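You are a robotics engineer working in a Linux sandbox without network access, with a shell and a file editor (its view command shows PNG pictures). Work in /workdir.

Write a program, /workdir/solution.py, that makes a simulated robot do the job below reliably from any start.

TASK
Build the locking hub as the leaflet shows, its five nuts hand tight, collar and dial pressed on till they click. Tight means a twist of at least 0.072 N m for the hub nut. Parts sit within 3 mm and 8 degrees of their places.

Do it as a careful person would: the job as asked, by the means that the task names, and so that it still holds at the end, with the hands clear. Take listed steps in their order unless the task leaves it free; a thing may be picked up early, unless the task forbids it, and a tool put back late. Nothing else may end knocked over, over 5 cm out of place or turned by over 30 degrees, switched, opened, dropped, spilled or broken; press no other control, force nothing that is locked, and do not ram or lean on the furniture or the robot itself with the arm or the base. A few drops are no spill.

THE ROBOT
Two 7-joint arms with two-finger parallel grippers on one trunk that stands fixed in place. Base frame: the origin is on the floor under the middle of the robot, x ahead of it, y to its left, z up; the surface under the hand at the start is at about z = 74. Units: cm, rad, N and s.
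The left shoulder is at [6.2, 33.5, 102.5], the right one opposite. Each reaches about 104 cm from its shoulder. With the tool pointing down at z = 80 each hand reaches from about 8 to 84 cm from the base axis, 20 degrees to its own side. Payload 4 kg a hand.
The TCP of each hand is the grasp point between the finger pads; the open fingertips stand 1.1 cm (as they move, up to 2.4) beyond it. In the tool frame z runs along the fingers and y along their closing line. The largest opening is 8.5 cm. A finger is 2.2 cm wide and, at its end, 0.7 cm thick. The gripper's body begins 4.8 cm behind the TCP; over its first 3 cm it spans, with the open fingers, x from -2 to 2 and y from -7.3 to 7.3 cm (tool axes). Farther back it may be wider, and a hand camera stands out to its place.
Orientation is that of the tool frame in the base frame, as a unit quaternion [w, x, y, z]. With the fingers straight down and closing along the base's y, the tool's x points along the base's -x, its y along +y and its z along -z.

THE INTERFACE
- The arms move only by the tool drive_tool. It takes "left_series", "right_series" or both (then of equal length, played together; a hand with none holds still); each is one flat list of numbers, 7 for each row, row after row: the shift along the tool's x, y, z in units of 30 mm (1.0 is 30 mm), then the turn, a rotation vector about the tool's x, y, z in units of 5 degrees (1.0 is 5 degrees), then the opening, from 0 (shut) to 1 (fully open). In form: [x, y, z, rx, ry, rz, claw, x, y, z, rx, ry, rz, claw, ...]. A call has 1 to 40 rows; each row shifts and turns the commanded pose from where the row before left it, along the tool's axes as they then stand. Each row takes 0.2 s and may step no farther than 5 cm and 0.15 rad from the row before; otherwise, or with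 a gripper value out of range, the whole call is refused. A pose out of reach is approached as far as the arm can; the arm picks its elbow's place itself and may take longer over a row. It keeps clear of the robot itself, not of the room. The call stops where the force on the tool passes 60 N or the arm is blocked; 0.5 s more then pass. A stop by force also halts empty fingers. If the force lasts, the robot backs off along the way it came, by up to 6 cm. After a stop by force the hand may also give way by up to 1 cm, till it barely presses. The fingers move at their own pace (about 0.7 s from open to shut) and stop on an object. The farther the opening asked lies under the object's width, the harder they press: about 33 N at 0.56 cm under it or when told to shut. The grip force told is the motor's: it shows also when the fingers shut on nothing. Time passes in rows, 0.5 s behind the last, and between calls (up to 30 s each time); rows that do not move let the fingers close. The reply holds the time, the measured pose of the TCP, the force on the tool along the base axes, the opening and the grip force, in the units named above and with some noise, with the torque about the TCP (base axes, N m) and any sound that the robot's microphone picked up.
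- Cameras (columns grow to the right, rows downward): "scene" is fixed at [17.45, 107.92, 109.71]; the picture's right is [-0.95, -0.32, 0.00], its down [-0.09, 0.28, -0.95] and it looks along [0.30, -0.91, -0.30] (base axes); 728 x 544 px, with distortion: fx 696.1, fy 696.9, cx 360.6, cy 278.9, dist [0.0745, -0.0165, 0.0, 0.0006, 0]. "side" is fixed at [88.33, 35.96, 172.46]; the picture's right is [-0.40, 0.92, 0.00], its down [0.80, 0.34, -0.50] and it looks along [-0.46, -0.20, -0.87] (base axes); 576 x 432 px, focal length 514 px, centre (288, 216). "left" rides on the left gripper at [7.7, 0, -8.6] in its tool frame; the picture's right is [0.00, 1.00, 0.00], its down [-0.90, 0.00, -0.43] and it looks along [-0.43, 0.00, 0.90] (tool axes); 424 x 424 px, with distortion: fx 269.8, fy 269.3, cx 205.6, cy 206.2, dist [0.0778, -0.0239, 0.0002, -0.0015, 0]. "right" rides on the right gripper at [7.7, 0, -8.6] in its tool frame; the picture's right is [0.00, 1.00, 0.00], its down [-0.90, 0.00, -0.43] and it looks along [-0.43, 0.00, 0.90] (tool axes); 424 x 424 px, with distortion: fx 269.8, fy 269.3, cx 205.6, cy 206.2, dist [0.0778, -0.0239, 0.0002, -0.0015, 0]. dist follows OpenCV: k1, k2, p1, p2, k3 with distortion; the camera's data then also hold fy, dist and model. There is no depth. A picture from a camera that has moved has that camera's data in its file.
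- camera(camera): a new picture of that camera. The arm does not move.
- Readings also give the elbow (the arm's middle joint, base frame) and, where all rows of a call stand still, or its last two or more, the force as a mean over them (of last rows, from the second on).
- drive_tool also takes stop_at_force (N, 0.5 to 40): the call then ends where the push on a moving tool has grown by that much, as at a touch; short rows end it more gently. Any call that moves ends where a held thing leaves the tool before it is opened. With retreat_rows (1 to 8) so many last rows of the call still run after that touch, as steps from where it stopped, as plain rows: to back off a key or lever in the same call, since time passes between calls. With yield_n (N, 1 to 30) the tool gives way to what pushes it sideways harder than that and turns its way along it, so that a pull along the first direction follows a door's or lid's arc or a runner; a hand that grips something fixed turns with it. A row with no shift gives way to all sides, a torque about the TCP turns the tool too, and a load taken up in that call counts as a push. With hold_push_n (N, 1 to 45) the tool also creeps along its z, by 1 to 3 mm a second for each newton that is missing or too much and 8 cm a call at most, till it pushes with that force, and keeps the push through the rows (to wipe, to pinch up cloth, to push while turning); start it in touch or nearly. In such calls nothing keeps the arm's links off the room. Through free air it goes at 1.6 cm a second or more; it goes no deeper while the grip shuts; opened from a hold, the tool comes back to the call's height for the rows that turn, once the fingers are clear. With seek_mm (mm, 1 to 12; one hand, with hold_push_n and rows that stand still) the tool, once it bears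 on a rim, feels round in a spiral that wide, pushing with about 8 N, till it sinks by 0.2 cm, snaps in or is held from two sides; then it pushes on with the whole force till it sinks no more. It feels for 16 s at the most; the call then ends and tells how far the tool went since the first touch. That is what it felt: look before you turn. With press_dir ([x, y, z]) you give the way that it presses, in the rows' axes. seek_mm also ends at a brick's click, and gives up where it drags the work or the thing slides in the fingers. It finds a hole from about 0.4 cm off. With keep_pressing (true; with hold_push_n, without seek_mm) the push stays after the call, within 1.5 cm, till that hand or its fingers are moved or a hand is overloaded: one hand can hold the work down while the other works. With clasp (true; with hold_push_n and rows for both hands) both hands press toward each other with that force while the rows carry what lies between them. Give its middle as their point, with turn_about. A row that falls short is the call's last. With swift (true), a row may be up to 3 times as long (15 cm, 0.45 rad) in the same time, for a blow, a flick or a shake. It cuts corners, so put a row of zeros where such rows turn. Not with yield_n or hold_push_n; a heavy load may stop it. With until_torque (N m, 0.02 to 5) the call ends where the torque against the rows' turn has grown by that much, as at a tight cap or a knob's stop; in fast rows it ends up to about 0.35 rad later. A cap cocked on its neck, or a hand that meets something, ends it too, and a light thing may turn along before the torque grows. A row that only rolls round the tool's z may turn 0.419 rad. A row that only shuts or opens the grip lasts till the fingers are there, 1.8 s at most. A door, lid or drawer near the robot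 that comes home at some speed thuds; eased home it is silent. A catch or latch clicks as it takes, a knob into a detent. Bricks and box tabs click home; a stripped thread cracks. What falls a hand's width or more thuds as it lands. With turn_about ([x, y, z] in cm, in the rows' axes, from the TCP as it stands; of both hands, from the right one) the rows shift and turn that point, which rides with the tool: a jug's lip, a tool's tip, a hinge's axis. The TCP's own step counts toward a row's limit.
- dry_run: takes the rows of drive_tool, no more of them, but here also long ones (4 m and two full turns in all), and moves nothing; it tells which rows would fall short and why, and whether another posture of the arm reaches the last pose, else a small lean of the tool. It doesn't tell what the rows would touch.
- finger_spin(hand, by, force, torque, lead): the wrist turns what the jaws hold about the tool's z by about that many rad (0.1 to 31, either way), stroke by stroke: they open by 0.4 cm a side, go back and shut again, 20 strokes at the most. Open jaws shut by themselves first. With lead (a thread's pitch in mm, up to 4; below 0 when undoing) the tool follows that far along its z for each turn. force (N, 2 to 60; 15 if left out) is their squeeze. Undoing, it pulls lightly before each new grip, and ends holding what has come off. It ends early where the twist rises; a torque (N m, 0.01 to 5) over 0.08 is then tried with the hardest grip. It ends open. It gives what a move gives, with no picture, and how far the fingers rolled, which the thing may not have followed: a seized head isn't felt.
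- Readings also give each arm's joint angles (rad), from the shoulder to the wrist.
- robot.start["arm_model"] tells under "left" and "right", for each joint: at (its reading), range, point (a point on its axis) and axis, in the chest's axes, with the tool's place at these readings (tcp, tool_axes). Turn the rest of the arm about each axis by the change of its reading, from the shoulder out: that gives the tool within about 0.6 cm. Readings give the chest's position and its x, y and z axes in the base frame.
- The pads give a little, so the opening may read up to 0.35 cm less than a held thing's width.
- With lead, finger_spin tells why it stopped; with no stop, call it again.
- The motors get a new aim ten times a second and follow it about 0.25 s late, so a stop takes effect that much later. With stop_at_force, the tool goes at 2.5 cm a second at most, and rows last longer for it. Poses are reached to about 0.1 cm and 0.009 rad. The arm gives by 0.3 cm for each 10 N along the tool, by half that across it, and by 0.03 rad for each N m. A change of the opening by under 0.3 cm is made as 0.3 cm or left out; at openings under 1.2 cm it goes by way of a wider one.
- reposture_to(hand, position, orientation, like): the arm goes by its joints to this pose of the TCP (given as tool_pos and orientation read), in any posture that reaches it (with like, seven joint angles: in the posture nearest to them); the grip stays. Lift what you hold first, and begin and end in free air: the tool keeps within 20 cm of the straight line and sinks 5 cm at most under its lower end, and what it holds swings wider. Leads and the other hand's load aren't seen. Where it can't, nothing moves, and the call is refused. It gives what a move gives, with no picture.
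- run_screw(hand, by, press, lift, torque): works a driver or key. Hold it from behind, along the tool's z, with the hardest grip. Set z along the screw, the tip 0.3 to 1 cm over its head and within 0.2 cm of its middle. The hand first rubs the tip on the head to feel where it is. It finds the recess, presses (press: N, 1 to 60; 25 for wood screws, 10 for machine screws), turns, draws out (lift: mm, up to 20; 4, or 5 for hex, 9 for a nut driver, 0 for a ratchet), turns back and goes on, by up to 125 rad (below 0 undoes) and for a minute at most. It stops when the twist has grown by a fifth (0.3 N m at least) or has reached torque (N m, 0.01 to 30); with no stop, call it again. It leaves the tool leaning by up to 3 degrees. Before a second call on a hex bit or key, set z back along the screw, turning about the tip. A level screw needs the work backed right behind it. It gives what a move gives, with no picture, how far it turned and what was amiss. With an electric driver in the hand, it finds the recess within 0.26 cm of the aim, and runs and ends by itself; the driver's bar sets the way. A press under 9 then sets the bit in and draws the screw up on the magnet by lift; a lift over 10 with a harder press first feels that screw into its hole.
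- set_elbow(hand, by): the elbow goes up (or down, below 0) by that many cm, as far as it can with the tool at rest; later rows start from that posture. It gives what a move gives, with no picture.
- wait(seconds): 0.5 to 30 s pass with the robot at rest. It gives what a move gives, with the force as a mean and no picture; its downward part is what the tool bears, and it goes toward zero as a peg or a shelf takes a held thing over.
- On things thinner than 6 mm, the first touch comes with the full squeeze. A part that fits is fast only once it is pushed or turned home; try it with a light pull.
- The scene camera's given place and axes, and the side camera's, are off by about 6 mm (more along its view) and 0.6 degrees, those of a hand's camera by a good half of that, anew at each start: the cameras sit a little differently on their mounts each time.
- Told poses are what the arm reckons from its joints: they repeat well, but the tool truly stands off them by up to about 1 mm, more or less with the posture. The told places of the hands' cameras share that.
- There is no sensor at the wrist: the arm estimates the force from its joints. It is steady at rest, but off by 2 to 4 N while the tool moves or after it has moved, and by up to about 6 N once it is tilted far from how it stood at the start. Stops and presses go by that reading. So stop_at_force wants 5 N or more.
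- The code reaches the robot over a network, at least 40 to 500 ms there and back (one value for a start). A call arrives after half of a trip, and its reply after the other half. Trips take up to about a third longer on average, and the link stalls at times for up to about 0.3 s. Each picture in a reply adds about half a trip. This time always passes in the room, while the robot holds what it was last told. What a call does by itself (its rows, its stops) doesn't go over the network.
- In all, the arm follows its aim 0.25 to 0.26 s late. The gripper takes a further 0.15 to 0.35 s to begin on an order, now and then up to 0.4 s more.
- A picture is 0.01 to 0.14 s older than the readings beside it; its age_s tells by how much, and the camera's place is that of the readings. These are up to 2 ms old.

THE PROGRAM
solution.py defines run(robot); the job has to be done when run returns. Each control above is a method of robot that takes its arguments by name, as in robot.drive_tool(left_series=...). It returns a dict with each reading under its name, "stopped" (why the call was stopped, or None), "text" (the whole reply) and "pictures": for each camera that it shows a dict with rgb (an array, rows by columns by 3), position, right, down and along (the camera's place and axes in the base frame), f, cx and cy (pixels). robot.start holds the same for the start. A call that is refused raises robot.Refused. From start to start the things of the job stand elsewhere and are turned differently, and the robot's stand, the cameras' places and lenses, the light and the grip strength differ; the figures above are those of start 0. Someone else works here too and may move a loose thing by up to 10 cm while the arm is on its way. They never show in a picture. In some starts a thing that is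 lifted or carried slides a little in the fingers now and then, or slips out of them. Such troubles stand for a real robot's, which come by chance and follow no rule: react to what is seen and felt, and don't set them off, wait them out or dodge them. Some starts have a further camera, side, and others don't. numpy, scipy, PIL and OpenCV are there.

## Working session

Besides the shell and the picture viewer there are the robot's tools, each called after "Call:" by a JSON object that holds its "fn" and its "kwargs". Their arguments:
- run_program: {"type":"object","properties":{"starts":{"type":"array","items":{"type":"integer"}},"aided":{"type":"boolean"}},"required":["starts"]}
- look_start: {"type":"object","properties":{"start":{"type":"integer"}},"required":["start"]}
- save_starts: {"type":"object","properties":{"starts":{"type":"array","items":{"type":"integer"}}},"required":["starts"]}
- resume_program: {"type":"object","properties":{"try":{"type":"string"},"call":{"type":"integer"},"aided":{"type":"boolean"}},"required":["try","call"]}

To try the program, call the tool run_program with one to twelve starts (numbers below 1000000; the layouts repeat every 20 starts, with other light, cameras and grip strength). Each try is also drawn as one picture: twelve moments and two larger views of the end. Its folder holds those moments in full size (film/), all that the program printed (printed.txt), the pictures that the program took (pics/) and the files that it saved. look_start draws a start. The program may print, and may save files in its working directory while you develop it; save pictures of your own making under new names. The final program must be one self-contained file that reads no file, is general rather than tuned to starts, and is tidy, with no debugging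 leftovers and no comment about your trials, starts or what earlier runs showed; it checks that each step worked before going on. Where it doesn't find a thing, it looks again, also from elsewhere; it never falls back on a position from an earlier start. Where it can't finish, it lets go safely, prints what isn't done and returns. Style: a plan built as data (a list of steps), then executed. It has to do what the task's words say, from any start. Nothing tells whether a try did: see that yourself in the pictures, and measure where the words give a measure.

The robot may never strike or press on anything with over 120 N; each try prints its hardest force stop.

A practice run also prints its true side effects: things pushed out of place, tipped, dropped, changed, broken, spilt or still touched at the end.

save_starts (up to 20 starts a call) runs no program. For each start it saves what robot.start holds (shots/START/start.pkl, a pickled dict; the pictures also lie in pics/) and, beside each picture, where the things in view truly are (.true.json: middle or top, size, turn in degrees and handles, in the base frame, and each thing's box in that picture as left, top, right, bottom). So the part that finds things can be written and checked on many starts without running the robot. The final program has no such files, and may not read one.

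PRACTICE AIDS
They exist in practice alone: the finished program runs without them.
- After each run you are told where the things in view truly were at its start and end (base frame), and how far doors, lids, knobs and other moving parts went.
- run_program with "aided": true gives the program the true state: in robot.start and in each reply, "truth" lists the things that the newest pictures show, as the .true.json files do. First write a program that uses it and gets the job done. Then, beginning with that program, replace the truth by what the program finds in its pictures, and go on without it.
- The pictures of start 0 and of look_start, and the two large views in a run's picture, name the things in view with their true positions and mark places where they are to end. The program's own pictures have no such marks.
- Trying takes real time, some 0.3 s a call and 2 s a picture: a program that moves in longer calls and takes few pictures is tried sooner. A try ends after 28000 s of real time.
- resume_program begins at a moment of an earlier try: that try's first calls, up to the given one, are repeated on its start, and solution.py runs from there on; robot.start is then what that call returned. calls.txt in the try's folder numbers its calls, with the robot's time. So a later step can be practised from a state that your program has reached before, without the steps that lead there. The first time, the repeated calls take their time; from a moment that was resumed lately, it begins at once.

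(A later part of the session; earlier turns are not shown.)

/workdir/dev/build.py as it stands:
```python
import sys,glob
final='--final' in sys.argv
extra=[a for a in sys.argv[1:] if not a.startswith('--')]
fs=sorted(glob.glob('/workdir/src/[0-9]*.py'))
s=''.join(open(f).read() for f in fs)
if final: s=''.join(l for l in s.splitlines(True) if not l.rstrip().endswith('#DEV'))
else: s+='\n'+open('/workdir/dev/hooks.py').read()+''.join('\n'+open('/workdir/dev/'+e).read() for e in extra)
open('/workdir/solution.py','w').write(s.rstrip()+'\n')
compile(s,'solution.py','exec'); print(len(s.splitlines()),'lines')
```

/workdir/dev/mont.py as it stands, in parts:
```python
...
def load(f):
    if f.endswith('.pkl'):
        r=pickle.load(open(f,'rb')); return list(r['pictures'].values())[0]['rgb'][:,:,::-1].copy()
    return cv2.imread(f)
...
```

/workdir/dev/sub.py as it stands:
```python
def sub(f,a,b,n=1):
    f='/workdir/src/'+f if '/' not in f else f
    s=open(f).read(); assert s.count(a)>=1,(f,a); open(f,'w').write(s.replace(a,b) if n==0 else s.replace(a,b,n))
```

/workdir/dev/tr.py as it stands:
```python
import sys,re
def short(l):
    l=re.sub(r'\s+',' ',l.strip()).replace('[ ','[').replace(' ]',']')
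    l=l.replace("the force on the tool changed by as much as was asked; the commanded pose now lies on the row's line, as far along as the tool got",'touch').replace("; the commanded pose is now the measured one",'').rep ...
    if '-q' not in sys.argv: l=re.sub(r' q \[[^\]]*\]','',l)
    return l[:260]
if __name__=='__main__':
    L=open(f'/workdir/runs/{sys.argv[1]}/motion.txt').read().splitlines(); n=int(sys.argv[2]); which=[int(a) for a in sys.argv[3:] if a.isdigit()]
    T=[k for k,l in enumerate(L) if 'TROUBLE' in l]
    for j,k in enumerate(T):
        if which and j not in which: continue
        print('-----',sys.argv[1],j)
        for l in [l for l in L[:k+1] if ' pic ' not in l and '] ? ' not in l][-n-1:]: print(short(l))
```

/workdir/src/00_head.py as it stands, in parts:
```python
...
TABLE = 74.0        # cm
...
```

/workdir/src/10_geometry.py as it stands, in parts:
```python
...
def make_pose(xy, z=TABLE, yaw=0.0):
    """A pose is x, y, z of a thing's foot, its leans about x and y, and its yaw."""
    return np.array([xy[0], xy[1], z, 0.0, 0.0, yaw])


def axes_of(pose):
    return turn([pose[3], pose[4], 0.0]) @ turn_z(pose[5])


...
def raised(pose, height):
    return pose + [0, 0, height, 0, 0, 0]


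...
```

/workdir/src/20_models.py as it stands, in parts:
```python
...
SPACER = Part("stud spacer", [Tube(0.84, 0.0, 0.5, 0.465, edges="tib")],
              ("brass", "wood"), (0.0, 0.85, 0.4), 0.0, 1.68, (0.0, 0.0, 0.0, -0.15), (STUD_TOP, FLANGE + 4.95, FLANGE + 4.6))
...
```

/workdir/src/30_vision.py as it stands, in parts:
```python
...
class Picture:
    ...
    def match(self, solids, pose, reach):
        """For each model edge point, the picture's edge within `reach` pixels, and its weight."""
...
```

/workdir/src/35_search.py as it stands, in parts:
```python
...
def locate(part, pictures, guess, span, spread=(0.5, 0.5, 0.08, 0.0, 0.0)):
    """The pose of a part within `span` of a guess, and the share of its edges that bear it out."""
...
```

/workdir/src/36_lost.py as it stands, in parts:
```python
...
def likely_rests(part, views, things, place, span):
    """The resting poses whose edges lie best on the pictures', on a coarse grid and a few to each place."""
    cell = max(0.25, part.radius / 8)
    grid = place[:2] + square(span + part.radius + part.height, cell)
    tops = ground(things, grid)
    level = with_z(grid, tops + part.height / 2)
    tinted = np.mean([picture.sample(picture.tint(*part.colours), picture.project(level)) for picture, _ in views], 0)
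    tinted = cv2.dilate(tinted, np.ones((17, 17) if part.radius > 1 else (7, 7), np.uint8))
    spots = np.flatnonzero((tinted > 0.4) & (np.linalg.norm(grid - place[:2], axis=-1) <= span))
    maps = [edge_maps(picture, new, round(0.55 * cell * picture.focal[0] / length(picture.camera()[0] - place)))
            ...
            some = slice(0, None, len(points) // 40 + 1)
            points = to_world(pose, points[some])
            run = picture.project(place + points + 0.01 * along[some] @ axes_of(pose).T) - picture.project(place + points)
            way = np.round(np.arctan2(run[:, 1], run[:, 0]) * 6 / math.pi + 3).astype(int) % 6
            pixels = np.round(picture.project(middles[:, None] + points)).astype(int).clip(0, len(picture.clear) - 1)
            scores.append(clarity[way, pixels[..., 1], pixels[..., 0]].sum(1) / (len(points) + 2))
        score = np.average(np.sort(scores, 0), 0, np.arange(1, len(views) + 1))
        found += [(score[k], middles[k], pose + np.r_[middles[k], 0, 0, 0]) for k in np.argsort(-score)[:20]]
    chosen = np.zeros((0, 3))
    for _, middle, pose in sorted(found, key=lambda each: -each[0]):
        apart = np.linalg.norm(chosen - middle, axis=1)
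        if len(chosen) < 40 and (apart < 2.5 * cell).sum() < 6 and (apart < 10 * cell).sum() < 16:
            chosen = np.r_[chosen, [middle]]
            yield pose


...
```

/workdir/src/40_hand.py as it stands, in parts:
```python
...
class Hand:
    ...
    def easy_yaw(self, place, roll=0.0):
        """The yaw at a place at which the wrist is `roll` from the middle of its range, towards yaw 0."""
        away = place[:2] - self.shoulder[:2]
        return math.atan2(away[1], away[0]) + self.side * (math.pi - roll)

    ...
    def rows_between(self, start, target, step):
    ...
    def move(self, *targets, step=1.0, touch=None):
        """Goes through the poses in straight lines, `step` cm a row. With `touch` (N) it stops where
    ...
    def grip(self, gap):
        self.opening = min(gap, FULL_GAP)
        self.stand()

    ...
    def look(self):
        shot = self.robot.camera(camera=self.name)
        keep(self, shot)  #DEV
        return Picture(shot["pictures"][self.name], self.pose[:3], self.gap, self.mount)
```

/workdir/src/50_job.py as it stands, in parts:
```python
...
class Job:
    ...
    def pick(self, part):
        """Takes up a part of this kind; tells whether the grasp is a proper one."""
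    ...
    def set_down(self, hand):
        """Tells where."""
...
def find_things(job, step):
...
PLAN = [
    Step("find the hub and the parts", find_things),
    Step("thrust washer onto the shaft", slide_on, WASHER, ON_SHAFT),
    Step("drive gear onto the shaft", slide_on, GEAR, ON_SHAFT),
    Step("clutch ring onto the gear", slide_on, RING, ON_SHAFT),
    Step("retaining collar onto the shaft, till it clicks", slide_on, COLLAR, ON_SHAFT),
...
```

View /workdir/dev/a.png

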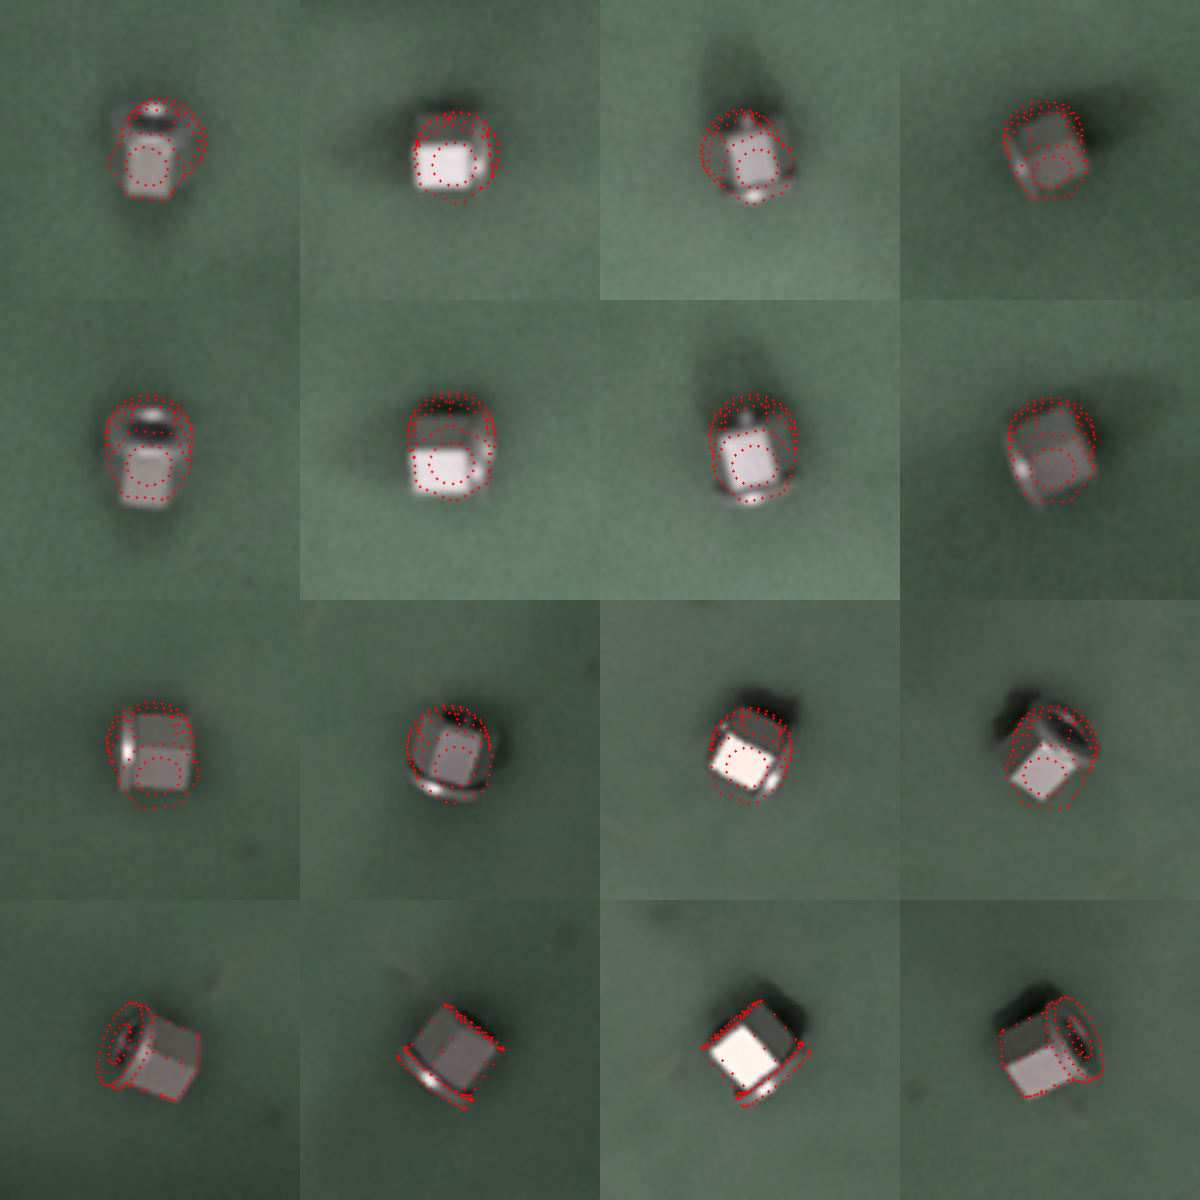

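```bash
cd /workdir/dev && python - <<'E'
from sub import sub
f='36_lost.py'
sub(f,'''    chosen = np.zeros((0, 3))
    for _, middle, pose in sorted(found, key=lambda each: -each[0]):
        apart = np.linalg.norm(chosen - middle, axis=1)
        if len(chosen) < 40 and (apart < 2.5 * cell).sum() < 6 and (apart < 10 * cell).sum() < 16:
            chosen = np.r_[chosen, [middle]]
            yield pose
''','''    chosen = np.zeros((0, 6))
    for _, middle, pose in sorted(found, key=lambda each: -each[0]):
        apart, axis = np.linalg.norm(chosen[:, :3] - middle, axis=1), axes_of(pose)[:, 2]
        alike = (apart < 4 * cell) & (chosen[:, 3:] @ axis > 0.94)
        if len(chosen) < 48 and alike.sum() < 2 and (apart < 10 * cell).sum() < (16 if span > 8 else 36):
            chosen = np.r_[chosen, [np.r_[middle, axis]]]
            yield pose
''')
sub(f,'on a coarse grid and a few to each place."""','on a coarse grid and unlike each other."""')
import pickle,glob,collections
c=collections.defaultdict(list)
for f in sorted(glob.glob('/workdir/runs/01[89]*/s[0-9]*.pkl')+glob.glob('/workdir/runs/02*/s[0-9]*.pkl')):
    S=pickle.load(open(f,'rb'))
    if 'part' in S: c[S['part']].append((f[14:-4],S['span']))
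g=[f for f,s in c['hub nut']]
open('nut_a.txt','w').write(' '.join(g[::2])); open('nut_b.txt','w').write(' '.join(g[1::2])); print(len(g))
E
export OMP_NUM_THREADS=1; (python ls.py $(cat nut_a.txt) > a.out &  python ls.py $(cat nut_b.txt) > b.out; wait); sort a.out b.out
```

```text
50
art81/s061 ub nut 13.0 0.50 [ 3.6 -3.9 10.5] 0 | true [ 3.5 -3.9 10.4] 0 err 0.06  12s
art81/s065 ub nut 2.5 0.53 [ 3.5 -3.9 10.5] 0 | true [ 3.5 -3.9 10.4] 0 err 0.06  6s
art81/s074 ub nut 13.0 0.65 [-11.7  -0.4   0.7] 0 | true [-11.7  -0.4   0.6] 0 err 0.11  12s
art81/s078 ub nut 2.5 0.64 [ -4.2 -12.8   0.6] 98 | true [ -4.3 -12.9   0.7] 98 err 0.07  6s
art81/s085 ub nut 13.0 0.64 [ 3.6  3.  10.5] 179 | true [ 3.6  3.  10.4] 180 err 0.14  11s
art81/s089 ub nut 2.5 0.68 [ 3.6  3.  10.5] 180 | true [ 3.6  3.  10.4] 180 err 0.14  6s
art81/s095 ub nut 13.0 0.61 [-11.6  -0.4   0.8] 169 | true [-11.7  -0.4   0.6] 0 err 0.16  12s
art81/s099 ub nut 2.5 0.69 [-18.1 -20.5   0.7] 98 | true [-18.1 -20.5   0.7] 98 err 0.01  3s
art82/s070 ub nut 13.0 0.57 [-2.3  0.1 10.5] 179 | true [-2.3  0.2 10.4] 180 err 0.11  10s
art82/s074 ub nut 2.5 0.61 [-2.3  0.2 10.4] 180 | true [-2.3  0.2 10.4] 180 err 0.09  6s
art82/s081 ub nut 13.0 0.59 [-4.8 -4.8  3.2] 92 | true [-4.9 -4.7  2.9] 92 err 0.31  9s
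art82/s085 ub nut 2.5 0.50 [-4.7 -4.6  2.9] 73 | true [-4.9 -4.7  2.9] 92 err 0.28  6s
art82/s093 ub nut 13.0 0.60 [-4.8 -4.7  2.8] 87 | true [-4.9 -4.7  2.9] 92 err 0.14  11s
art82/s097 ub nut 2.5 0.59 [-2.3  0.2 10.5] 178 | true [-2.3  0.2 10.4] 180 err 0.11  7s
art82/s104 ub nut 13.0 0.54 [-4.8 -4.8  3.1] 89 | true [-4.9 -4.7  2.9] 92 err 0.28  10s
art82/s108 ub nut 2.5 0.44 [-4.7 -4.7  3. ] 163 | true [-4.9 -4.7  2.9] 92 err 0.26  6s
art84/s108 ub nut 2.3 0.67 [ -8.1 -16.1   0.7] 0 | true [ -8.  -16.1   0.6] 0 err 0.10  7s
art85/s109 ub nut 2.3 0.61 [ -9.9 -15.5   0.7] 0 | true [ -9.8 -15.6   0.6] 0 err 0.16  6s
art86/s114 ub nut 2.3 0.72 [13.9 18.1  0.7] 0 | true [13.9 18.1  0.6] 0 err 0.05  7s
art87/s115 ub nut 2.3 0.64 [ 9.5 -7.3  0.7] 0 | true [ 9.6 -7.3  0.6] 0 err 0.08  8s
art87/s121 ub nut 2.3 0.69 [ -6.  -16.5   0.7] 0 | true [ -6.  -16.5   0.6] 0 err 0.06  7s
art97/s193 ub nut 2.88 0.75 [ -6.1 -37.    0.7] 178 | true [ -6.2 -37.    0.6] 180 err 0.13  4s
art97/s197 ub nut 2.88 0.67 [ -6.8 -35.9   0.7] 93 | true [ -6.9 -35.9   0.7] 98 err 0.09  4s
art97/s201 ub nut 2.88 0.66 [ -7.1 -36.8   0.8] 104 | true [ -7.1 -36.8   0.7] 98 err 0.08  5s
art97/s205 ub nut 2.88 0.00 [ -7.1 -36.6   0.6] 180 | true err -1.00  1s
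art97/s215 ub nut 2.3 0.66 [-10.7 -39.8   0.7] 100 | true [-10.8 -39.8   0.7] 98 err 0.09  4s
art97/s219 ub nut 2.88 0.78 [ -5.5 -42.6   0.7] 0 | true [ -5.6 -42.6   0.6] 0 err 0.09  4s
art99/s254 ub nut 2.3 0.67 [-21.7  -7.9   0.7] 99 | true [-21.7  -7.9   0.7] 98 err 0.09  4s
art99/s264 ub nut 2.3 0.71 [-10.6   1.6   0.7] 101 | true [-10.5   1.7   0.7] 99 err 0.12  7s
rt101/s161 ub nut 2.88 0.59 [-16.9 -17.9   0.7] 97 | true [-16.9 -17.9   0.7] 98 err 0.06  5s
rt101/s171 ub nut 2.3 0.58 [-16.9 -17.9   0.8] 98 | true [-16.9 -17.9   0.7] 98 err 0.15  6s
rt101/s175 ub nut 13.0 0.35 [-0.9 -3.1 10.9] 75 | true err -1.00  13s
rt101/s179 ub nut 2.0 0.37 [-1.1 -3.6 10.5] 106 | true err -1.00  8s
rt101/s183 ub nut 11.0 0.28 [ 18.1 -20.8   3.7] 93 | true err -1.00  9s
rt101/s187 ub nut 2.0 0.33 [ 19.5 -20.5   6.8] 97 | true err -1.00  5s
rt101/s191 ub nut 6.57 0.03 [ -4.7 -38.4   1.6] 104 | true err -1.00  5s
rt101/s203 ub nut 2.3 0.72 [-17.1  -5.3   0.7] 0 | true [-17.1  -5.2   0.6] 0 err 0.07  6s
rt101/s207 ub nut 2.3 0.61 [-16.9 -17.9   0.8] 100 | true [-16.9 -17.9   0.7] 98 err 0.12  5s
rt101/s211 ub nut 13.0 0.41 [-1.  -3.4 10.2] 105 | true err -1.00  14s
rt101/s215 ub nut 2.0 0.35 [-1.1 -3.7 10.5] 111 | true err -1.00  7s
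rt101/s219 ub nut 11.0 0.25 [ 18.1 -23.2   3.3] 89 | true err -1.00  12s
rt101/s223 ub nut 6.57 0.03 [ -4.3 -38.4   1.9] 105 | true err -1.00  5s
rt101/s236 ub nut 2.3 0.61 [-12.4  -3.1   0.7] 99 | true [-12.5  -3.    0.7] 98 err 0.13  7s
rt101/s240 ub nut 2.3 0.61 [-17.  -17.9   0.9] 103 | true [-16.9 -17.9   0.7] 98 err 0.17  6s
rt101/s244 ub nut 3.125 0.45 [ 22.9 -16.5   9.3] 108 | true err -1.00  7s
rt101/s248 ub nut 13.0 0.34 [-0.8 -3.1 10.9] 73 | true err -1.00  13s
rt101/s252 ub nut 2.0 0.34 [-0.8 -2.7 10.2] 94 | true err -1.00  9s
rt101/s256 ub nut 11.0 0.32 [ 18.3 -23.7   6.7] 94 | true err -1.00  10s
rt101/s260 ub nut 2.0 0.31 [ 18.1 -23.4   3.5] 88 | true err -1.00  6s
rt101/s264 ub nut 6.57 0.03 [ -3.3 -38.6   1.6] 74 | true err -1.00  6s
```

```bash
cd /workdir && python dev/tr.py 021_start99 13 4 7 9 | cut -c1-200; grep -n "seen stud\|grasp " runs/021_start99/motion.txt | sed -n '20,45p' | cut -c1-170
```

```text
----- 021_start99 4
c356 t673.0 r pose [53.17 -28.51 83.61 0.003 -0.001 -2.499] err [-0.031 -0.038 0.015 0.003 -0.001 -0.003] gap 8.53 F [0.0, 0.3, 0.0] 0.1 {} |
c358 t676.1 r pose [53.1 -29.57 83.62 -0.003 0.003 -3.895] err [-0.039 0.031 0.025 -0.003 0.003 0.001] gap 8.53 F [0.2, 2.3, -2.1] 0.0 {} |
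c360 t679.4 r pose [52. -29.7 83.58 -0. 0. -5.293] err [-0.017 0.032 -0.015 -0. 0. 0.003] gap 8.53 F [1.6, 0.5, -0.1] 0.1 {} |
# [108] search stud spacer [52.5 -29. 74.256] 2.924 found [52.636 -28.822 74.25] tilt 0 0.769 true ([52.7, -28.8, 74.2], 180)
c362 t688.6 r pose [52.65 -28.87 81. 0.001 0.002 -1.399] err [0.014 -0.048 0.035 0.001 0.002 0.001] gap 3.04 F [-0.1, 0.8, 0.2] 0.1 {} |
# [109] seen stud spacer [52.63 -28.807 74.007 0. 0. 0.] [-0.006 0.015] 0.793
# [109] grasp right [52.63 -28.807 76.524 -0. 0. -1.4] 0.0 False 1.68
c364 t689.7 r pose [52.57 -28.78 80.89 0.001 0.002 -1.402] err [-0.06 0.027 -0.08 0.001 0.002 -0.002] gap 3.04 F [-0.1, -0.7, 0.5] 0.0 {} |
c365 t691.0 r pose [52.66 -28.86 78.99 0.001 0.002 -1.402] err [0.03 -0.053 0.046 0.001 0.002 -0.002] gap 3.04 F [-0.1, 0.4, 0.6] 0.1 {'stop_at_force': 8} |
c366 t692.3 r pose [52.6 -28.77 77.29 -0.007 -0.002 -1.394] err [-0.03 0.037 -0.054 -0.007 -0.002 0.006] gap 3.04 F [-1.1, 1.4, 1.2] 0.0 {'stop_at_force': 8} |
# [110] seen stud spacer [52.637 -28.862 74.009 0. 0. 0.] [0.007 -0.055] 0.639
c368 t693.5 r pose [52.65 -28.89 76.52 0.001 0.002 -1.402] err [0.013 -0.028 -0.004 0.001 0.002 -0.002] gap 3.04 F [-0.4, 1.8, 0.8] 0.1 {'stop_at_force': 8} |
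c369 t695.2 r pose [52.79 -28.87 76.84 0.003 -0.003 -1.402] err [0.153 -0.008 0.316 0.003 -0.003 -0.002] gap 0.0 F [0.1, 1.1, -0.4] 28.4 {} | stopped in row 1 (right hand): the held thing left the too
## call 369 t 695.2 spacer onto stud 1 TROUBLE the fingers shut to 0.0 cm, which does not fit the stud spacer
----- 021_start99 7
c582 t1073.7 r pose [46.27 -8.54 87.36 0.006 0.006 -3.146] err [-0.049 -0.01 0.036 0.006 0.006 -0.] gap 8.53 F [0.1, -0.2, -0.2] 0.1 {} |
c584 t1076.9 r pose [45.82 -9.26 82.87 -0. 0. -4.548] err [0.087 -0.04 -0.002 -0. 0. -0.003] gap 8.53 F [-0.5, 0.2, 0.7] 0.1 {} |
# [180] search stud spacer [45.617 -8.528 74.] 2.34 found [45.608 -8.484 74.25] tilt 0 0.677 true ([45.7, -8.5, 74.2], 180)
## call 585 t 1076.9 spacer onto stud 4
c586 t1083.8 r pose [45.7 -9.05 81. -0.007 -0.002 -4.572] err [0.011 0.028 0.003 -0.007 -0.002 0.004] gap 2.65 F [1.0, 0.0, -0.1] 0.1 {} |
# [181] seen stud spacer [45.626 -8.491 74.006 0. 0. 0.] [0.018 -0.007] 0.756
# [181] grasp right [45.707 -9.086 76.574 -0. 0. -4.576] 2.993 True 1.7
c588 t1086.3 r pose [45.69 -9.05 81. 0.001 0.002 -4.572] err [-0.017 0.036 -0.007 0.001 0.002 0.004] gap 2.65 F [0.0, -0.2, 1.3] 0.0 {} |
c589 t1087.8 r pose [45.66 -9.19 78.93 0.004 -0.001 -4.581] err [-0.047 -0.104 -0.014 0.004 -0.001 -0.004] gap 2.65 F [0.3, 0.8, 0.6] 0.1 {'stop_at_force': 8} |
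c590 t1089.0 r pose [45.81 -9.01 77.31 -0.003 0.005 -4.572] err [0.103 0.076 -0.034 -0.003 0.005 0.004] gap 2.65 F [0.3, -0.2, 2.1] 0.0 {'stop_at_force': 8} |
# [182] seen stud spacer [45.644 -8.452 74.013 0. 0. 0.] [0.018 0.039] 0.858
c592 t1090.2 r pose [45.61 -9.07 76.6 -0.002 -0.009 -4.581] err [-0.115 -0.024 0.026 -0.002 -0.009 -0.004] gap 2.65 F [1.0, -0.3, 0.5] 0.1 {'stop_at_force': 8} |
c593 t1092.0 r pose [45.71 -9.06 76.82 -0.002 -0.009 -4.581] err [-0.015 -0.014 0.246 -0.002 -0.009 -0.004] gap 0.0 F [0.9, 0.1, 0.0] 28.6 {} | stopped in row 1 (right hand): the held thing left the t
## call 593 t 1092.0 spacer onto stud 4 TROUBLE the fingers shut to 0.0 cm, which does not fit the stud spacer
----- 021_start99 9
c658 t1245.5 r pose [60.78 -11.15 85.51 -0. 0. -3.366] err [0.018 0.027 0.007 -0. 0. -0.002] gap 8.53 F [0.6, 1.0, 1.5] 0.2 {} |
c660 t1248.6 r pose [60.03 -11.7 82.9 -0. -0.003 -4.765] err [-0.011 0.023 0.031 -0. -0.003 -0.001] gap 8.53 F [0.7, 0.3, 0.9] 0.0 {} |
# [204] search stud spacer [60.077 -11.022 73.997] 2.34 found [60.058 -10.95 74.25] tilt 0 0.708 true ([60.1, -10.9, 74.2], 0)
## call 661 t 1248.6 spacer onto stud 4
c662 t1260.0 r pose [60.08 -11.06 80.86 -0.006 0. -0.681] err [0.022 -0.11 -0.105 -0.006 0. 0.002] gap 2.99 F [0.0, 1.1, 0.4] 0.1 {} |
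# [205] seen stud spacer [60.03 -10.956 74.008 0. 0. -6.283] [-0.028 -0.006] 0.701
# [205] grasp right [60.03 -10.956 76.524 -0. 0. -0.683] 0.0 False 1.68
c664 t1261.1 r pose [60. -10.94 80.98 0.008 -0.001 -0.681] err [-0.03 0.016 -0. 0.008 -0.001 0.002] gap 2.99 F [1.0, 0.8, -0.3] 0.1 {} |
c665 t1262.5 r pose [59.99 -10.89 78.91 -0.002 0.001 -0.69] err [-0.04 0.066 -0.034 -0.002 0.001 -0.006] gap 2.99 F [0.6, 0.5, 2.1] 0.1 {'stop_at_force': 8} |
c666 t1263.7 r pose [60.11 -10.99 77.4 -0.002 0.001 -0.681] err [0.08 -0.034 0.056 -0.002 0.001 0.002] gap 2.99 F [1.1, 2.4, -0.1] 0.1 {'stop_at_force': 8} |
# [206] seen stud spacer [60.069 -10.957 74.003 0. 0. -6.283] [0.039 -0.001] 0.664
c668 t1265.1 r pose [60.02 -10.95 76.5 -0.002 0.001 -0.681] err [-0.049 0.007 -0.024 -0.002 0.001 0.002] gap 2.99 F [-1.1, -0.5, 1.1] 0.1 {'stop_at_force': 8} |
c669 t1266.5 r pose [60.11 -10.94 76.8 -0.001 -0.002 -0.681] err [0.041 0.017 0.276 -0.001 -0.002 0.002] gap 0.0 F [-0.3, -0.1, 4.0] 30.2 {} |
## call 669 t 1266.5 spacer onto stud 4 TROUBLE the fingers shut to 0.0 cm, which does not fit the stud spacer
602:# [121] seen stud spacer [ 53.802 -28.669  74.005   0.      0.      0.   ] [-0.004  0.01 ] 0.816
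603:# [121] grasp right [ 53.802 -28.669  76.524  -0.      0.     -1.4  ] 0.0 False 1.68
608:# [122] seen stud spacer [ 53.81  -28.699  74.005   0.      0.      0.   ] [ 0.009 -0.03 ] 0.636
639:# [127] seen stud spacer [ 41.416 -17.128  77.      0.      0.      4.092] [-0.062  0.016] 0.793
640:# [127] grasp right [ 41.416 -17.128  79.293  -0.      0.     -1.508] 0.0 False 1.68
644:# [128] seen stud spacer [ 41.451 -17.158  77.017   0.      0.      4.092] [ 0.036 -0.03 ] 0.753
680:# [133] seen stud spacer [ 38.492 -21.177  77.004   0.      0.      4.092] [0.002 0.048] 0.818
681:# [133] grasp right [ 38.492 -21.177  79.294  -0.      0.     -1.708] 0.0 False 1.68
685:# [134] seen stud spacer [ 38.525 -21.226  77.005   0.      0.      4.092] [ 0.033 -0.049] 0.861
765:# [157] grasp right [ 39.217 -19.97   78.54   -0.      0.     -2.075] 0.899 True 1.7
791:# [162] seen stud spacer [ 54.067 -27.467  74.009   0.      0.      0.   ] [0.002 0.008] 0.793
792:# [162] grasp right [ 54.067 -27.467  76.524  -0.      0.     -1.4  ] 0.0 False 1.68
797:# [163] seen stud spacer [ 54.053 -27.536  74.009   0.      0.      0.   ] [-0.014 -0.069] 0.607
830:# [168] seen stud spacer [ 44.615 -23.323  77.006   0.      0.      4.083] [ 0.046 -0.117] 0.874
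831:# [168] grasp right [ 44.615 -23.323  79.295  -0.      0.     -1.517] 0.0 False 1.68
835:# [169] seen stud spacer [ 44.6   -23.353  77.004   0.      0.      4.083] [-0.014 -0.03 ] 0.888
890:# [181] seen stud spacer [45.626 -8.491 74.006  0.     0.     0.   ] [ 0.018 -0.007] 0.756
891:# [181] grasp right [45.707 -9.086 76.574 -0.     0.    -4.576] 2.993 True 1.7
896:# [182] seen stud spacer [45.644 -8.452 74.013  0.     0.     0.   ] [0.018 0.039] 0.858
944:# [193] seen stud spacer [46.656 -8.431 74.004  0.     0.     0.   ] [0.029 0.01 ] 0.812
945:# [193] grasp right [46.611 -9.029 76.574 -0.     0.    -4.787] 2.993 True 1.7
950:# [194] seen stud spacer [46.662 -8.419 74.012  0.     0.     0.   ] [0.006 0.012] 0.726
1003:# [205] seen stud spacer [ 60.03  -10.956  74.008   0.      0.     -6.283] [-0.028 -0.006] 0.701
1004:# [205] grasp right [ 60.03  -10.956  76.524  -0.      0.     -0.683] 0.0 False 1.68
1009:# [206] seen stud spacer [ 60.069 -10.957  74.003   0.      0.     -6.283] [ 0.039 -0.001] 0.664
1055:# [217] seen stud spacer [ 60.099 -10.916  74.008   0.      0.      0.   ] [-0.014 -0.001] 0.77
```

```bash
cd /workdir && cat > dev/pk.py <<'E'
import re,glob,sys,numpy as np
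for f in sorted(sum([glob.glob(f'/workdir/runs/{a}*/motion.txt') for a in sys.argv[2:]],[])):
    L=open(f).read().splitlines(); g=None
    for k,l in enumerate(L):
        if l.startswith('## '): step=l
        m=re.match(r'c(\d+) t(\S+) ([lr]) pose \[(.*?)\] err \[(.*?)\] gap (\S+) F \[(.*?)\] (\S+) q.*?\] (.*)',l)
        if ' grasp ' in l: g=l; prev=None
        if m and g:
            if float(m[8])>10 and prev:
                z=float(m[4].split()[2]); z0=float(prev[4].split()[2])
                if sys.argv[1] in step and z0<77.0: print(f[14:26],m[1],m[3],'z %.2f -> %.2f'%(z0,z),'gap',prev[6],m[6],'F',prev[7],'|',m[7],'dt %.1f'%(float(m[2])-float(prev[2])),g.split()[-2],m[9][5:60])
                g=None
            prev=m
E
python dev/pk.py spacer 018 019 021; python dev/pk.py washer 019 020; python dev/pk.py collar 019 020 | head -8
```

```text
021_start101 383 r z 76.57 -> 76.55 gap 2.99 1.67 F 1.3, -0.5, 0.5 | 1.0, 0.0, 0.7 dt 1.7 False 
021_start101 484 r z 76.57 -> 76.48 gap 2.99 1.67 F -0.4, 1.2, 0.0 | -0.2, 1.9, 0.1 dt 1.6 False 
021_start97/ 372 l z 76.52 -> 76.55 gap 3.04 1.68 F 0.4, -0.1, -0.6 | 0.8, 0.1, -0.7 dt 1.9 False 
021_start97/ 508 l z 76.58 -> 76.57 gap 3.04 1.59 F 1.5, -1.7, -2.4 | 1.5, -1.7, -2.1 dt 1.7 False 
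021_start97/ 618 r z 76.51 -> 76.53 gap 3.0 1.68 F -1.0, -0.2, 0.5 | -0.9, -0.2, 0.6 dt 1.5 False 
021_start99/ 369 r z 76.52 -> 76.84 gap 3.04 0.0 F -0.4, 1.8, 0.8 | 0.1, 1.1, -0.4 dt 1.7 False stopped in row 1 (right hand): the held thing left the 
021_start99/ 403 r z 76.52 -> 76.52 gap 3.04 1.69 F 0.8, -0.2, 2.0 | 0.9, -0.2, 2.1 dt 1.4 False 
021_start99/ 532 r z 76.56 -> 76.57 gap 2.99 1.64 F -0.1, -1.0, 0.2 | 0.0, -0.7, 0.5 dt 1.4 False 
021_start99/ 593 r z 76.60 -> 76.82 gap 2.65 0.0 F 1.0, -0.3, 0.5 | 0.9, 0.1, 0.0 dt 1.8 True stopped in row 1 (right hand): the held thing left the 
021_start99/ 629 r z 76.68 -> 76.63 gap 2.55 1.61 F -0.8, -0.3, 1.8 | -0.3, 0.2, 1.4 dt 1.5 True 
021_start99/ 669 r z 76.50 -> 76.80 gap 2.99 0.0 F -1.1, -0.5, 1.1 | -0.3, -0.1, 4.0 dt 1.4 False 
021_start99/ 703 r z 76.56 -> 76.55 gap 3.04 1.69 F 1.1, 0.6, 1.7 | 1.2, 0.5, 1.5 dt 1.4 False 
021_start99/ 765 r z 76.50 -> 76.52 gap 2.99 1.69 F -1.0, 0.1, 1.8 | -1.3, 0.0, 1.1 dt 1.2 False 
019_start88/ 122 r z 76.12 -> 76.13 gap 6.52 5.04 F 0.1, -0.1, -0.1 | 0.1, -0.2, -0.3 dt 2.1 False 
020_start90/ 156 l z 76.20 -> 76.20 gap 6.51 5.04 F 0.8, -0.3, -1.3 | 1.1, -0.3, -1.2 dt 1.9 False 
020_start91/ 124 r z 76.19 -> 76.22 gap 6.51 5.08 F -0.1, 1.3, -0.4 | -0.1, 1.4, -0.4 dt 2.0 False 
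020_start92/ 133 r z 76.13 -> 76.29 gap 6.51 5.03 F -1.2, 1.6, 1.1 | -2.8, 1.7, 4.2 dt 1.9 False 
020_start93/ 124 r z 76.21 -> 76.24 gap 6.53 5.16 F 0.5, -0.2, -0.1 | 0.2, -0.5, 0.1 dt 2.2 False 
020_start94/ 118 r z 76.09 -> 76.14 gap 6.48 5.08 F -0.8, 0.8, -0.1 | -0.3, 1.1, -0.3 dt 1.8 False 
020_start95/ 300 r z 76.18 -> 76.21 gap 6.52 5.08 F -1.5, -0.5, 2.9 | -1.7, 0.2, 2.8 dt 1.8 False 
019_start84/ 116 l z 76.48 -> 76.51 gap 5.12 3.8 F 0.4, -1.3, 0.4 | 0.6, -1.2, 0.3 dt 2.1 False 
019_start85/ 142 l z 76.45 -> 76.46 gap 5.12 3.77 F -0.4, -0.4, 0.5 | -0.1, -0.5, 0.9 dt 2.1 False 
019_start86/ 117 l z 76.45 -> 76.45 gap 5.11 3.81 F -0.3, -1.7, -1.0 | -0.1, -1.8, -0.7 dt 1.8 False 
019_start87/ 117 l z 76.44 -> 76.41 gap 5.11 3.77 F 0.3, -0.8, 1.5 | 0.6, -0.7, 1.5 dt 1.9 False 
019_start88/ 191 l z 76.42 -> 76.46 gap 5.12 3.68 F 0.0, 1.1, 1.9 | 0.2, 1.3, 2.1 dt 1.9 False 
019_start89/ 116 l z 76.44 -> 76.48 gap 5.13 3.75 F -0.6, -1.3, 1.6 | -0.6, -1.4, 1.9 dt 2.1 False 
020_start90/ 264 r z 76.49 -> 76.47 gap 5.13 3.76 F 0.0, -1.7, 1.8 | 0.1, -1.6, 1.6 dt 2.0 False 
020_start90/ 302 l z 76.44 -> 76.48 gap 5.13 3.76 F 2.5, 0.9, -0.9 | 2.3, 0.9, -0.7 dt 2.2 False 
```

```bash
cd /workdir && python - <<'E'
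import re,glob,math
def fingertip(gap): return math.sqrt(5.715 ** 2 - (gap / 2 - 0.49) ** 2) - 3.26
for f in sorted(glob.glob('/workdir/runs/02[01]*/motion.txt')):
    for l in open(f):
        if l.startswith('## '): step=l
        if ' landing ' in l: land=l
        m=re.match(r'c(\d+) t(\S+) ([lr]) pose \[(.*?)\] err \[(.*?)\] gap (\S+) F \[(.*?)\] (\S+) q.*?\] (.*)',l)
        if m and "'stop_at_force': 7" in l and ('spacer' in step or 'washer' in step):
            p=list(map(float,m[4].split())); L=list(map(float,re.findall(r'\[(.*?)\]',land)[2].split()))
            print(f[14:26],step.split()[5],m[3],'tips %.2f'%(p[2]-fingertip(float(m[6]))-74),'lean %.2f'%math.hypot(p[3],p[4]),'part foot planned %.2f'%(L[2]-74),m[7])
E
grep -h "\] held" runs/021_start99/motion.txt runs/021_start97/motion.txt | awk '$NF<1.8 && $NF>1.5' | cut -c1-100 | head -40
```

```text
020_start90/ thrust l tips 0.19 lean 0.15 part foot planned 0.26 1.3, 0.7, -0.4
020_start91/ thrust r tips 0.24 lean 0.20 part foot planned 0.70 -0.5, 1.5, -0.4
020_start92/ thrust r tips 0.21 lean 0.00 part foot planned 0.02 -0.7, -0.6, 0.0
020_start93/ thrust r tips 0.22 lean 0.20 part foot planned 0.72 0.3, -1.6, 0.6
020_start94/ thrust l tips 0.02 lean 0.00 part foot planned 0.02 0.9, 0.0, 1.8
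020_start95/ thrust r tips 0.24 lean 0.30 part foot planned 0.02 0.3, -0.1, 3.4
021_start101 spacer r tips -0.01 lean 0.00 part foot planned 0.01 1.3, 0.0, 1.2
021_start97/ spacer l tips 0.17 lean 0.00 part foot planned 0.00 -0.6, -2.0, 1.8
021_start97/ spacer l tips 0.17 lean 0.00 part foot planned 0.00 2.4, -1.1, -0.5
021_start97/ spacer r tips -0.00 lean 0.00 part foot planned 0.01 -0.9, -1.2, 0.2
021_start99/ spacer r tips -0.07 lean 0.01 part foot planned 0.01 0.9, 0.3, 0.4
021_start99/ spacer r tips 0.13 lean 0.65 part foot planned 0.76 0.3, 0.4, 2.5
# [84] held [-0.008  0.034 -2.241 -0.     0.004  0.   ] 0.816 1.69
# [123] held [ 0.007 -0.    -2.517 -0.    -0.007  0.   ] 0.805 1.69
# [124] held [-0.007  0.018 -2.517 -0.    -0.007  0.   ] 0.841 1.69
# [125] held [-0.009 -0.005 -2.515 -0.    -0.012  0.   ] 0.851 1.69
# [129] held [ 0.026  0.004 -2.255 -0.     0.012  0.   ] 0.779 1.64
# [130] held [ 0.034  0.01  -2.247 -0.     0.003  0.   ] 0.934 1.64
# [131] held [ 0.036  0.007 -2.24  -0.    -0.006  0.   ] 0.877 1.64
# [135] held [ 0.026 -0.005 -2.311 -0.     0.011  0.   ] 0.752 1.69
# [164] held [-0.029 -0.003 -2.568 -0.    -0.002  0.   ] 0.84 1.64
# [165] held [-0.025 -0.021 -2.561  0.    -0.016  0.   ] 0.84 1.64
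# [166] held [-0.033 -0.012 -2.556  0.    -0.028  0.   ] 0.921 1.64
# [170] held [-0.052  0.004 -2.293 -0.     0.012  0.   ] 0.833 1.64
# [219] held [-0.037 -0.004 -2.548 -0.    -0.007  0.   ] 0.817 1.69
# [220] held [-0.047 -0.011 -2.549  0.    -0.012  0.   ] 0.805 1.69
# [221] held [-0.062 -0.021 -2.55   0.    -0.013  0.   ] 0.878 1.69
# [225] held [ 0.045  0.005 -2.305 -0.     0.014  0.   ] 0.817 1.64
# [238] held [-0.024 -0.009 -2.519  0.     0.001  0.   ] 0.889 1.69
# [239] held [-0.041 -0.006 -2.527  0.     0.007  0.   ] 0.854 1.69
# [240] held [-0.045 -0.009 -2.528  0.    -0.     0.   ] 0.802 1.69
# [82] held [ 0.088  0.016 -2.368  0.     0.007  0.   ] 0.812 1.64
# [105] held [ 0.024 -0.002 -2.546  0.    -0.01   0.   ] 0.816 1.68
# [106] held [ 0.008 -0.019 -2.551  0.    -0.011  0.   ] 0.818 1.68
# [107] held [ 0.01  -0.005 -2.553  0.    -0.009  0.   ] 0.855 1.68
# [111] held [-0.074 -0.02  -2.292  0.    -0.007  0.   ] 0.907 1.64
# [112] held [-0.056  0.01  -2.285  0.    -0.023  0.   ] 0.908 1.64
# [113] held [-0.06  -0.001 -2.281 -0.    -0.037  0.   ] 0.908 1.64
# [117] held [ 0.038  0.032 -2.312 -0.     0.009  0.   ] 0.838 1.64
# [118] held [ 0.044  0.022 -2.308  0.     0.009  0.   ] 0.884 1.64
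# [119] held [ 0.038  0.022 -2.305  0.     0.005  0.   ] 0.841 1.64
# [123] held [ 0.063  0.018 -2.314  0.     0.007  0.   ] 0.762 1.64
# [146] held [ 0.001  0.001 -2.569 -0.    -0.004  0.   ] 0.859 1.59
# [147] held [ 0.01  -0.027 -2.57  -0.    -0.006  0.   ] 0.845 1.59
# [148] held [-0.002 -0.029 -2.57  -0.    -0.009  0.   ] 0.872 1.59
# [152] held [ 0.02   0.028 -2.311  0.     0.006  0.   ] 0.814 1.64
# [183] held [-0.002  0.016 -2.53  -0.    -0.004  0.   ] 0.846 1.68
# [184] held [-0.009  0.033 -2.533 -0.    -0.008  0.   ] 0.834 1.68
# [185] held [-0.015  0.044 -2.533 -0.    -0.012  0.   ] 0.824 1.68
```

```bash
cd /workdir && cat > dev/x4.py <<'E'
def run(robot):
    job=Job(robot); find_things(job,None); step=PLAN[7]
    h=job.hands[0]
    for tgt in (raised(h.pose,-3),raised(h.pose,60)):
        r=robot.dry_run(right_series=[float(v) for row in h.rows_between(h.pose,tgt,4.0) for v in row]); print({k:v for k,v in r.items() if k not in('pictures','truth')})
    job.pick(SPACER); hand=job.hand; place=job.set_down(hand); pose=make_pose(place)
    rng=np.random.default_rng(1); res={}
    for k in range(48):
        depth,soft=[(0.08,0),(-0.08,0),(0.08,1),(-0.08,1)][k%4]
        yaw=hand.easy_yaw(pose,rng.uniform(0.5,2.2)); hand.opening=3.0
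        hand.move(make_pose(pose[:2],80.0,yaw),step=2.0)
        pose,share=locate(SPACER,[hand.look()],make_pose(pose[:2]),1.6)
        if share<0.4: print('lost',share); break
        z=TABLE+fingertip(1.68)+depth; off=rng.normal(0,0.03,2)
        hand.move(make_pose(pose[:2]+off,z+0.8,yaw)); hand.move(make_pose(pose[:2]+off,z,yaw),step=0.4,touch=8); z0=hand.pose[2]
        if soft: hand.grip(2.05); hand.grip(1.45)
        else: hand.grip(0.0)
        g=hand.gap; f=hand.reply['right_grip_force' if hand.name=='right' else 'left_grip_force']; z1=hand.pose[2]
        hand.move(raised(hand.pose,1.5),step=0.5); hand.grip(0.0); g2=hand.gap
        res.setdefault((depth,soft),[]).append('%.2f/%.2f'%(g,g2) if g2>1.4 else 'X%.2f(%.2f,%.2f)'%(g,z0-74-fingertip(1.68),z1-z0))
        if k<4: print(f)
        hand.move(raised(hand.pose,z0+0.05-hand.pose[2]),step=0.5,touch=8); hand.grip(2.6)
    for k,v in res.items(): print(k,*v)
E
python dev/build.py x4.py
```

```text
1660 lines
```

Call:
{"fn": "run_program", "kwargs": {"starts": [99,97]}}

```text
start 99: the program ran to its end; ended at 614 s after 513 calls; force stops 0; side effects: none; picture: runs/022_start99/film.png
truly, at the start (base frame, cm): thrust washer middle [40.9, -28.2, 77.2], turned -126.0 degrees; drive gear middle [35.3, 16.1, 75.2], turned -55.0 degrees; clutch ring middle [31.1, 33.7, 74.7], turned -60.0 degrees; hub body middle [49.4, 15.1, 75.7], turned -13.0 degrees; hub cover middle [46.5, 31.7, 74.6], turned -31.0 degrees; stud spacer middle [41.5, -17.1, 77.2], turned -126.0 degrees; stud spacer middle [38.6, -21.2, 77.2], turned -126.0 degrees; stud spacer middle [35.7, -25.2, 77.2], turned -126.0 degrees; stud spacer middle [47.3, -19.7, 77.2], turned -126.0 degrees; stud spacer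 middle [44.7, -23.3, 77.2], turned -126.0 degrees; retaining collar middle [30.2, 24.8, 74.4], turned -9.0 degrees; hub nut middle [27.1, -14.4, 74.6], turned -32.0 degrees; hub nut middle [30.4, 6.9, 74.6], turned -89.0 degrees; hub nut middle [55.5, -6.2, 74.6], turned -144.0 degrees; hub nut middle [23.3, -32.6, 74.6], turned -36.0 degrees; hub nut middle [34.7, -44.2, 74.6], turned 107.0 degrees
truly, at the end (base frame, cm): thrust washer middle [40.9, -28.2, 77.2], turned -126.0 degrees; drive gear middle [35.3, 16.1, 75.2], turned -55.0 degrees; clutch ring middle [31.1, 33.7, 74.7], turned -60.0 degrees; hub body middle [49.4, 15.1, 75.7], turned -13.0 degrees; hub cover middle [46.5, 31.7, 74.6], turned -31.0 degrees; stud spacer middle [41.5, -17.1, 77.2], turned -126.0 degrees; stud spacer middle [38.6, -21.2, 77.2], turned -126.0 degrees; stud spacer middle [35.7, -25.2, 77.2], turned -126.0 degrees; stud spacer middle [54.7, -14.2, 74.2], turned -115.0 degrees; stud spacer middle [44.7, -23.3, 77.2], turned -126.0 degrees; retaining collar middle [30.2, 24.8, 74.4], turned -9.0 degrees; hub nut middle [27.1, -14.4, 74.6], turned -32.0 degrees; hub nut middle [30.4, 6.9, 74.6], turned -89.0 degrees; hub nut middle [55.5, -6.2, 74.6], turned -144.0 degrees; hub nut middle [23.3, -32.6, 74.6], turned -36.0 degrees; hub nut middle [34.7, -44.2, 74.6], turned 107.0 degrees
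{'stopped': None, 'text': 'every row is in reach', 'every row is in reach': ''}
{'stopped': None, 'text': 'right hand would fall short: row 7, 8, 9, 10, 11, 12, 13, 14, 15 (row 7: joint 6 at its end (1 is at the shoulder); short by 3.8 cm and 0.0 rad; no clear posture reaches the last pose from here)', 'right hand would fall short': 'row 7, 8, 9, 10, 11, 12, 13, 14, 15 (row 7: joint 6 at its end (1 is at the shoulder); short by 3.8 cm and 0.0 rad; no clear posture reaches the last pose from here)'}
32.2
40.5
18.2
18.2
(0.08, 0) X0.00(0.13,0.25) 1.69/1.69 1.69/1.69 1.61/1.61 1.69/1.69 1.69/1.69 1.69/1.69 1.64/1.64 1.69/1.69 1.69/1.69 1.69/1.69 1.69/1.69
(-0.08, 0) 1.69/1.69 1.64/1.64 1.69/1.69 1.69/1.69 1.64/1.64 1.64/1.64 1.69/1.69 1.69/1.69 1.69/1.69 1.69/1.69 1.69/1.69 1.69/1.69
(0.08, 1) 1.64/1.64 1.69/1.69 1.61/1.61 1.69/1.69 1.69/1.69 1.69/1.69 1.64/1.64 1.64/1.64 1.69/1.69 1.69/1.64 1.64/1.64 1.64/1.64
(-0.08, 1) 1.69/1.69 1.69/1.69 1.69/1.69 1.64/1.64 1.61/1.61 1.64/1.64 1.69/1.69 1.69/1.69 1.64/1.64 1.69/1.69 1.69/1.69 1.64/1.64

start 97: the program ran to its end; ended at 801 s after 514 calls; force stops 0; side effects: none; picture: runs/022_start97/film.png
truly, at the start (base frame, cm): thrust washer middle [48.5, -16.7, 77.2], turned -91.0 degrees; drive gear middle [43.0, 45.7, 75.2], turned 132.0 degrees; clutch ring middle [33.5, 17.7, 74.7], turned -15.0 degrees; hub body middle [51.7, 25.7, 75.7], turned -13.0 degrees; hub cover middle [63.0, 45.5, 74.6], turned -169.0 degrees; stud spacer middle [42.7, -7.2, 77.2], turned -91.0 degrees; stud spacer middle [42.6, -12.2, 77.2], turned -91.0 degrees; stud spacer middle [42.5, -17.2, 77.2], turned -91.0 degrees; stud spacer middle [49.0, -6.1, 77.2], turned -91.0 degrees; stud spacer middle [48.9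, -10.5, 77.2], turned -91.0 degrees; retaining collar middle [31.3, 42.9, 74.4], turned -173.0 degrees; hub nut middle [33.8, 4.5, 74.6], turned -150.0 degrees; hub nut middle [31.6, -16.6, 74.6], turned -132.0 degrees; hub nut middle [28.3, -0.9, 74.6], turned 32.0 degrees; hub nut middle [33.5, -0.4, 74.6], turned 168.0 degrees; hub nut middle [37.8, -23.7, 74.6], turned -162.0 degrees
truly, at the end (base frame, cm): thrust washer middle [48.5, -16.7, 77.2], turned -91.0 degrees; drive gear middle [43.0, 45.7, 75.2], turned 132.0 degrees; clutch ring middle [33.5, 17.7, 74.7], turned -15.0 degrees; hub body middle [51.7, 25.7, 75.7], turned -13.0 degrees; hub cover middle [63.0, 45.5, 74.6], turned -169.0 degrees; stud spacer middle [42.7, -7.2, 77.2], turned -91.0 degrees; stud spacer middle [42.6, -12.2, 77.2], turned -91.0 degrees; stud spacer middle [42.5, -17.2, 77.2], turned -91.0 degrees; stud spacer middle [49.0, -6.1, 77.2], turned -91.0 degrees; stud spacer middle [59.4, -20.4, 74.2], turned -35.0 degrees; retaining collar middle [31.3, 42.9, 74.4], turned -173.0 degrees; hub nut middle [33.8, 4.5, 74.6], turned -150.0 degrees; hub nut middle [31.6, -16.6, 74.6], turned -132.0 degrees; hub nut middle [28.3, -0.9, 74.6], turned 32.0 degrees; hub nut middle [33.5, -0.4, 74.6], turned 168.0 degrees; hub nut middle [37.8, -23.7, 74.6], turned -162.0 degrees
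{'stopped': None, 'text': 'every row is in reach', 'every row is in reach': ''}
{'stopped': None, 'text': 'right hand would fall short: row 5, 6, 7, 8, 9, 10, 11, 12, 13, 14, 15 (row 5: joint 6 at its end (1 is at the shoulder); short by 1.2 cm and 0.0 rad; no clear posture reaches the last pose from here)', 'right hand would fall short': 'row 5, 6, 7, 8, 9, 10, 11, 12, 13, 14, 15 (row 5: joint 6 at its end (1 is at the shoulder); short by 1.2 cm and 0.0 rad; no clear posture reaches the last pose from here)'}
49.7
49.9
17.3
17.1
(0.08, 0) 1.59/1.59 1.68/1.68 1.64/1.64 1.64/1.64 1.68/1.68 1.68/1.68 1.68/1.68 1.68/1.68 1.64/1.64 1.59/1.59 1.68/1.68 1.68/1.68
(-0.08, 0) 1.64/1.64 1.64/1.64 1.68/1.68 1.68/1.68 1.59/1.59 1.64/1.64 1.68/1.68 1.68/1.68 1.68/1.68 1.59/1.59 1.68/1.68 1.68/1.68
(0.08, 1) 1.64/1.64 1.68/1.68 1.64/1.64 1.68/1.68 1.68/1.68 1.68/1.68 1.59/1.59 1.59/1.59 1.64/1.64 1.68/1.68 1.68/1.68 1.68/1.68
(-0.08, 1) 1.68/1.68 1.68/1.68 1.68/1.64 1.68/1.64 1.59/1.59 1.64/1.59 1.68/1.68 1.64/1.64 1.68/1.68 1.59/1.59 1.59/1.59 1.68/1.68
```

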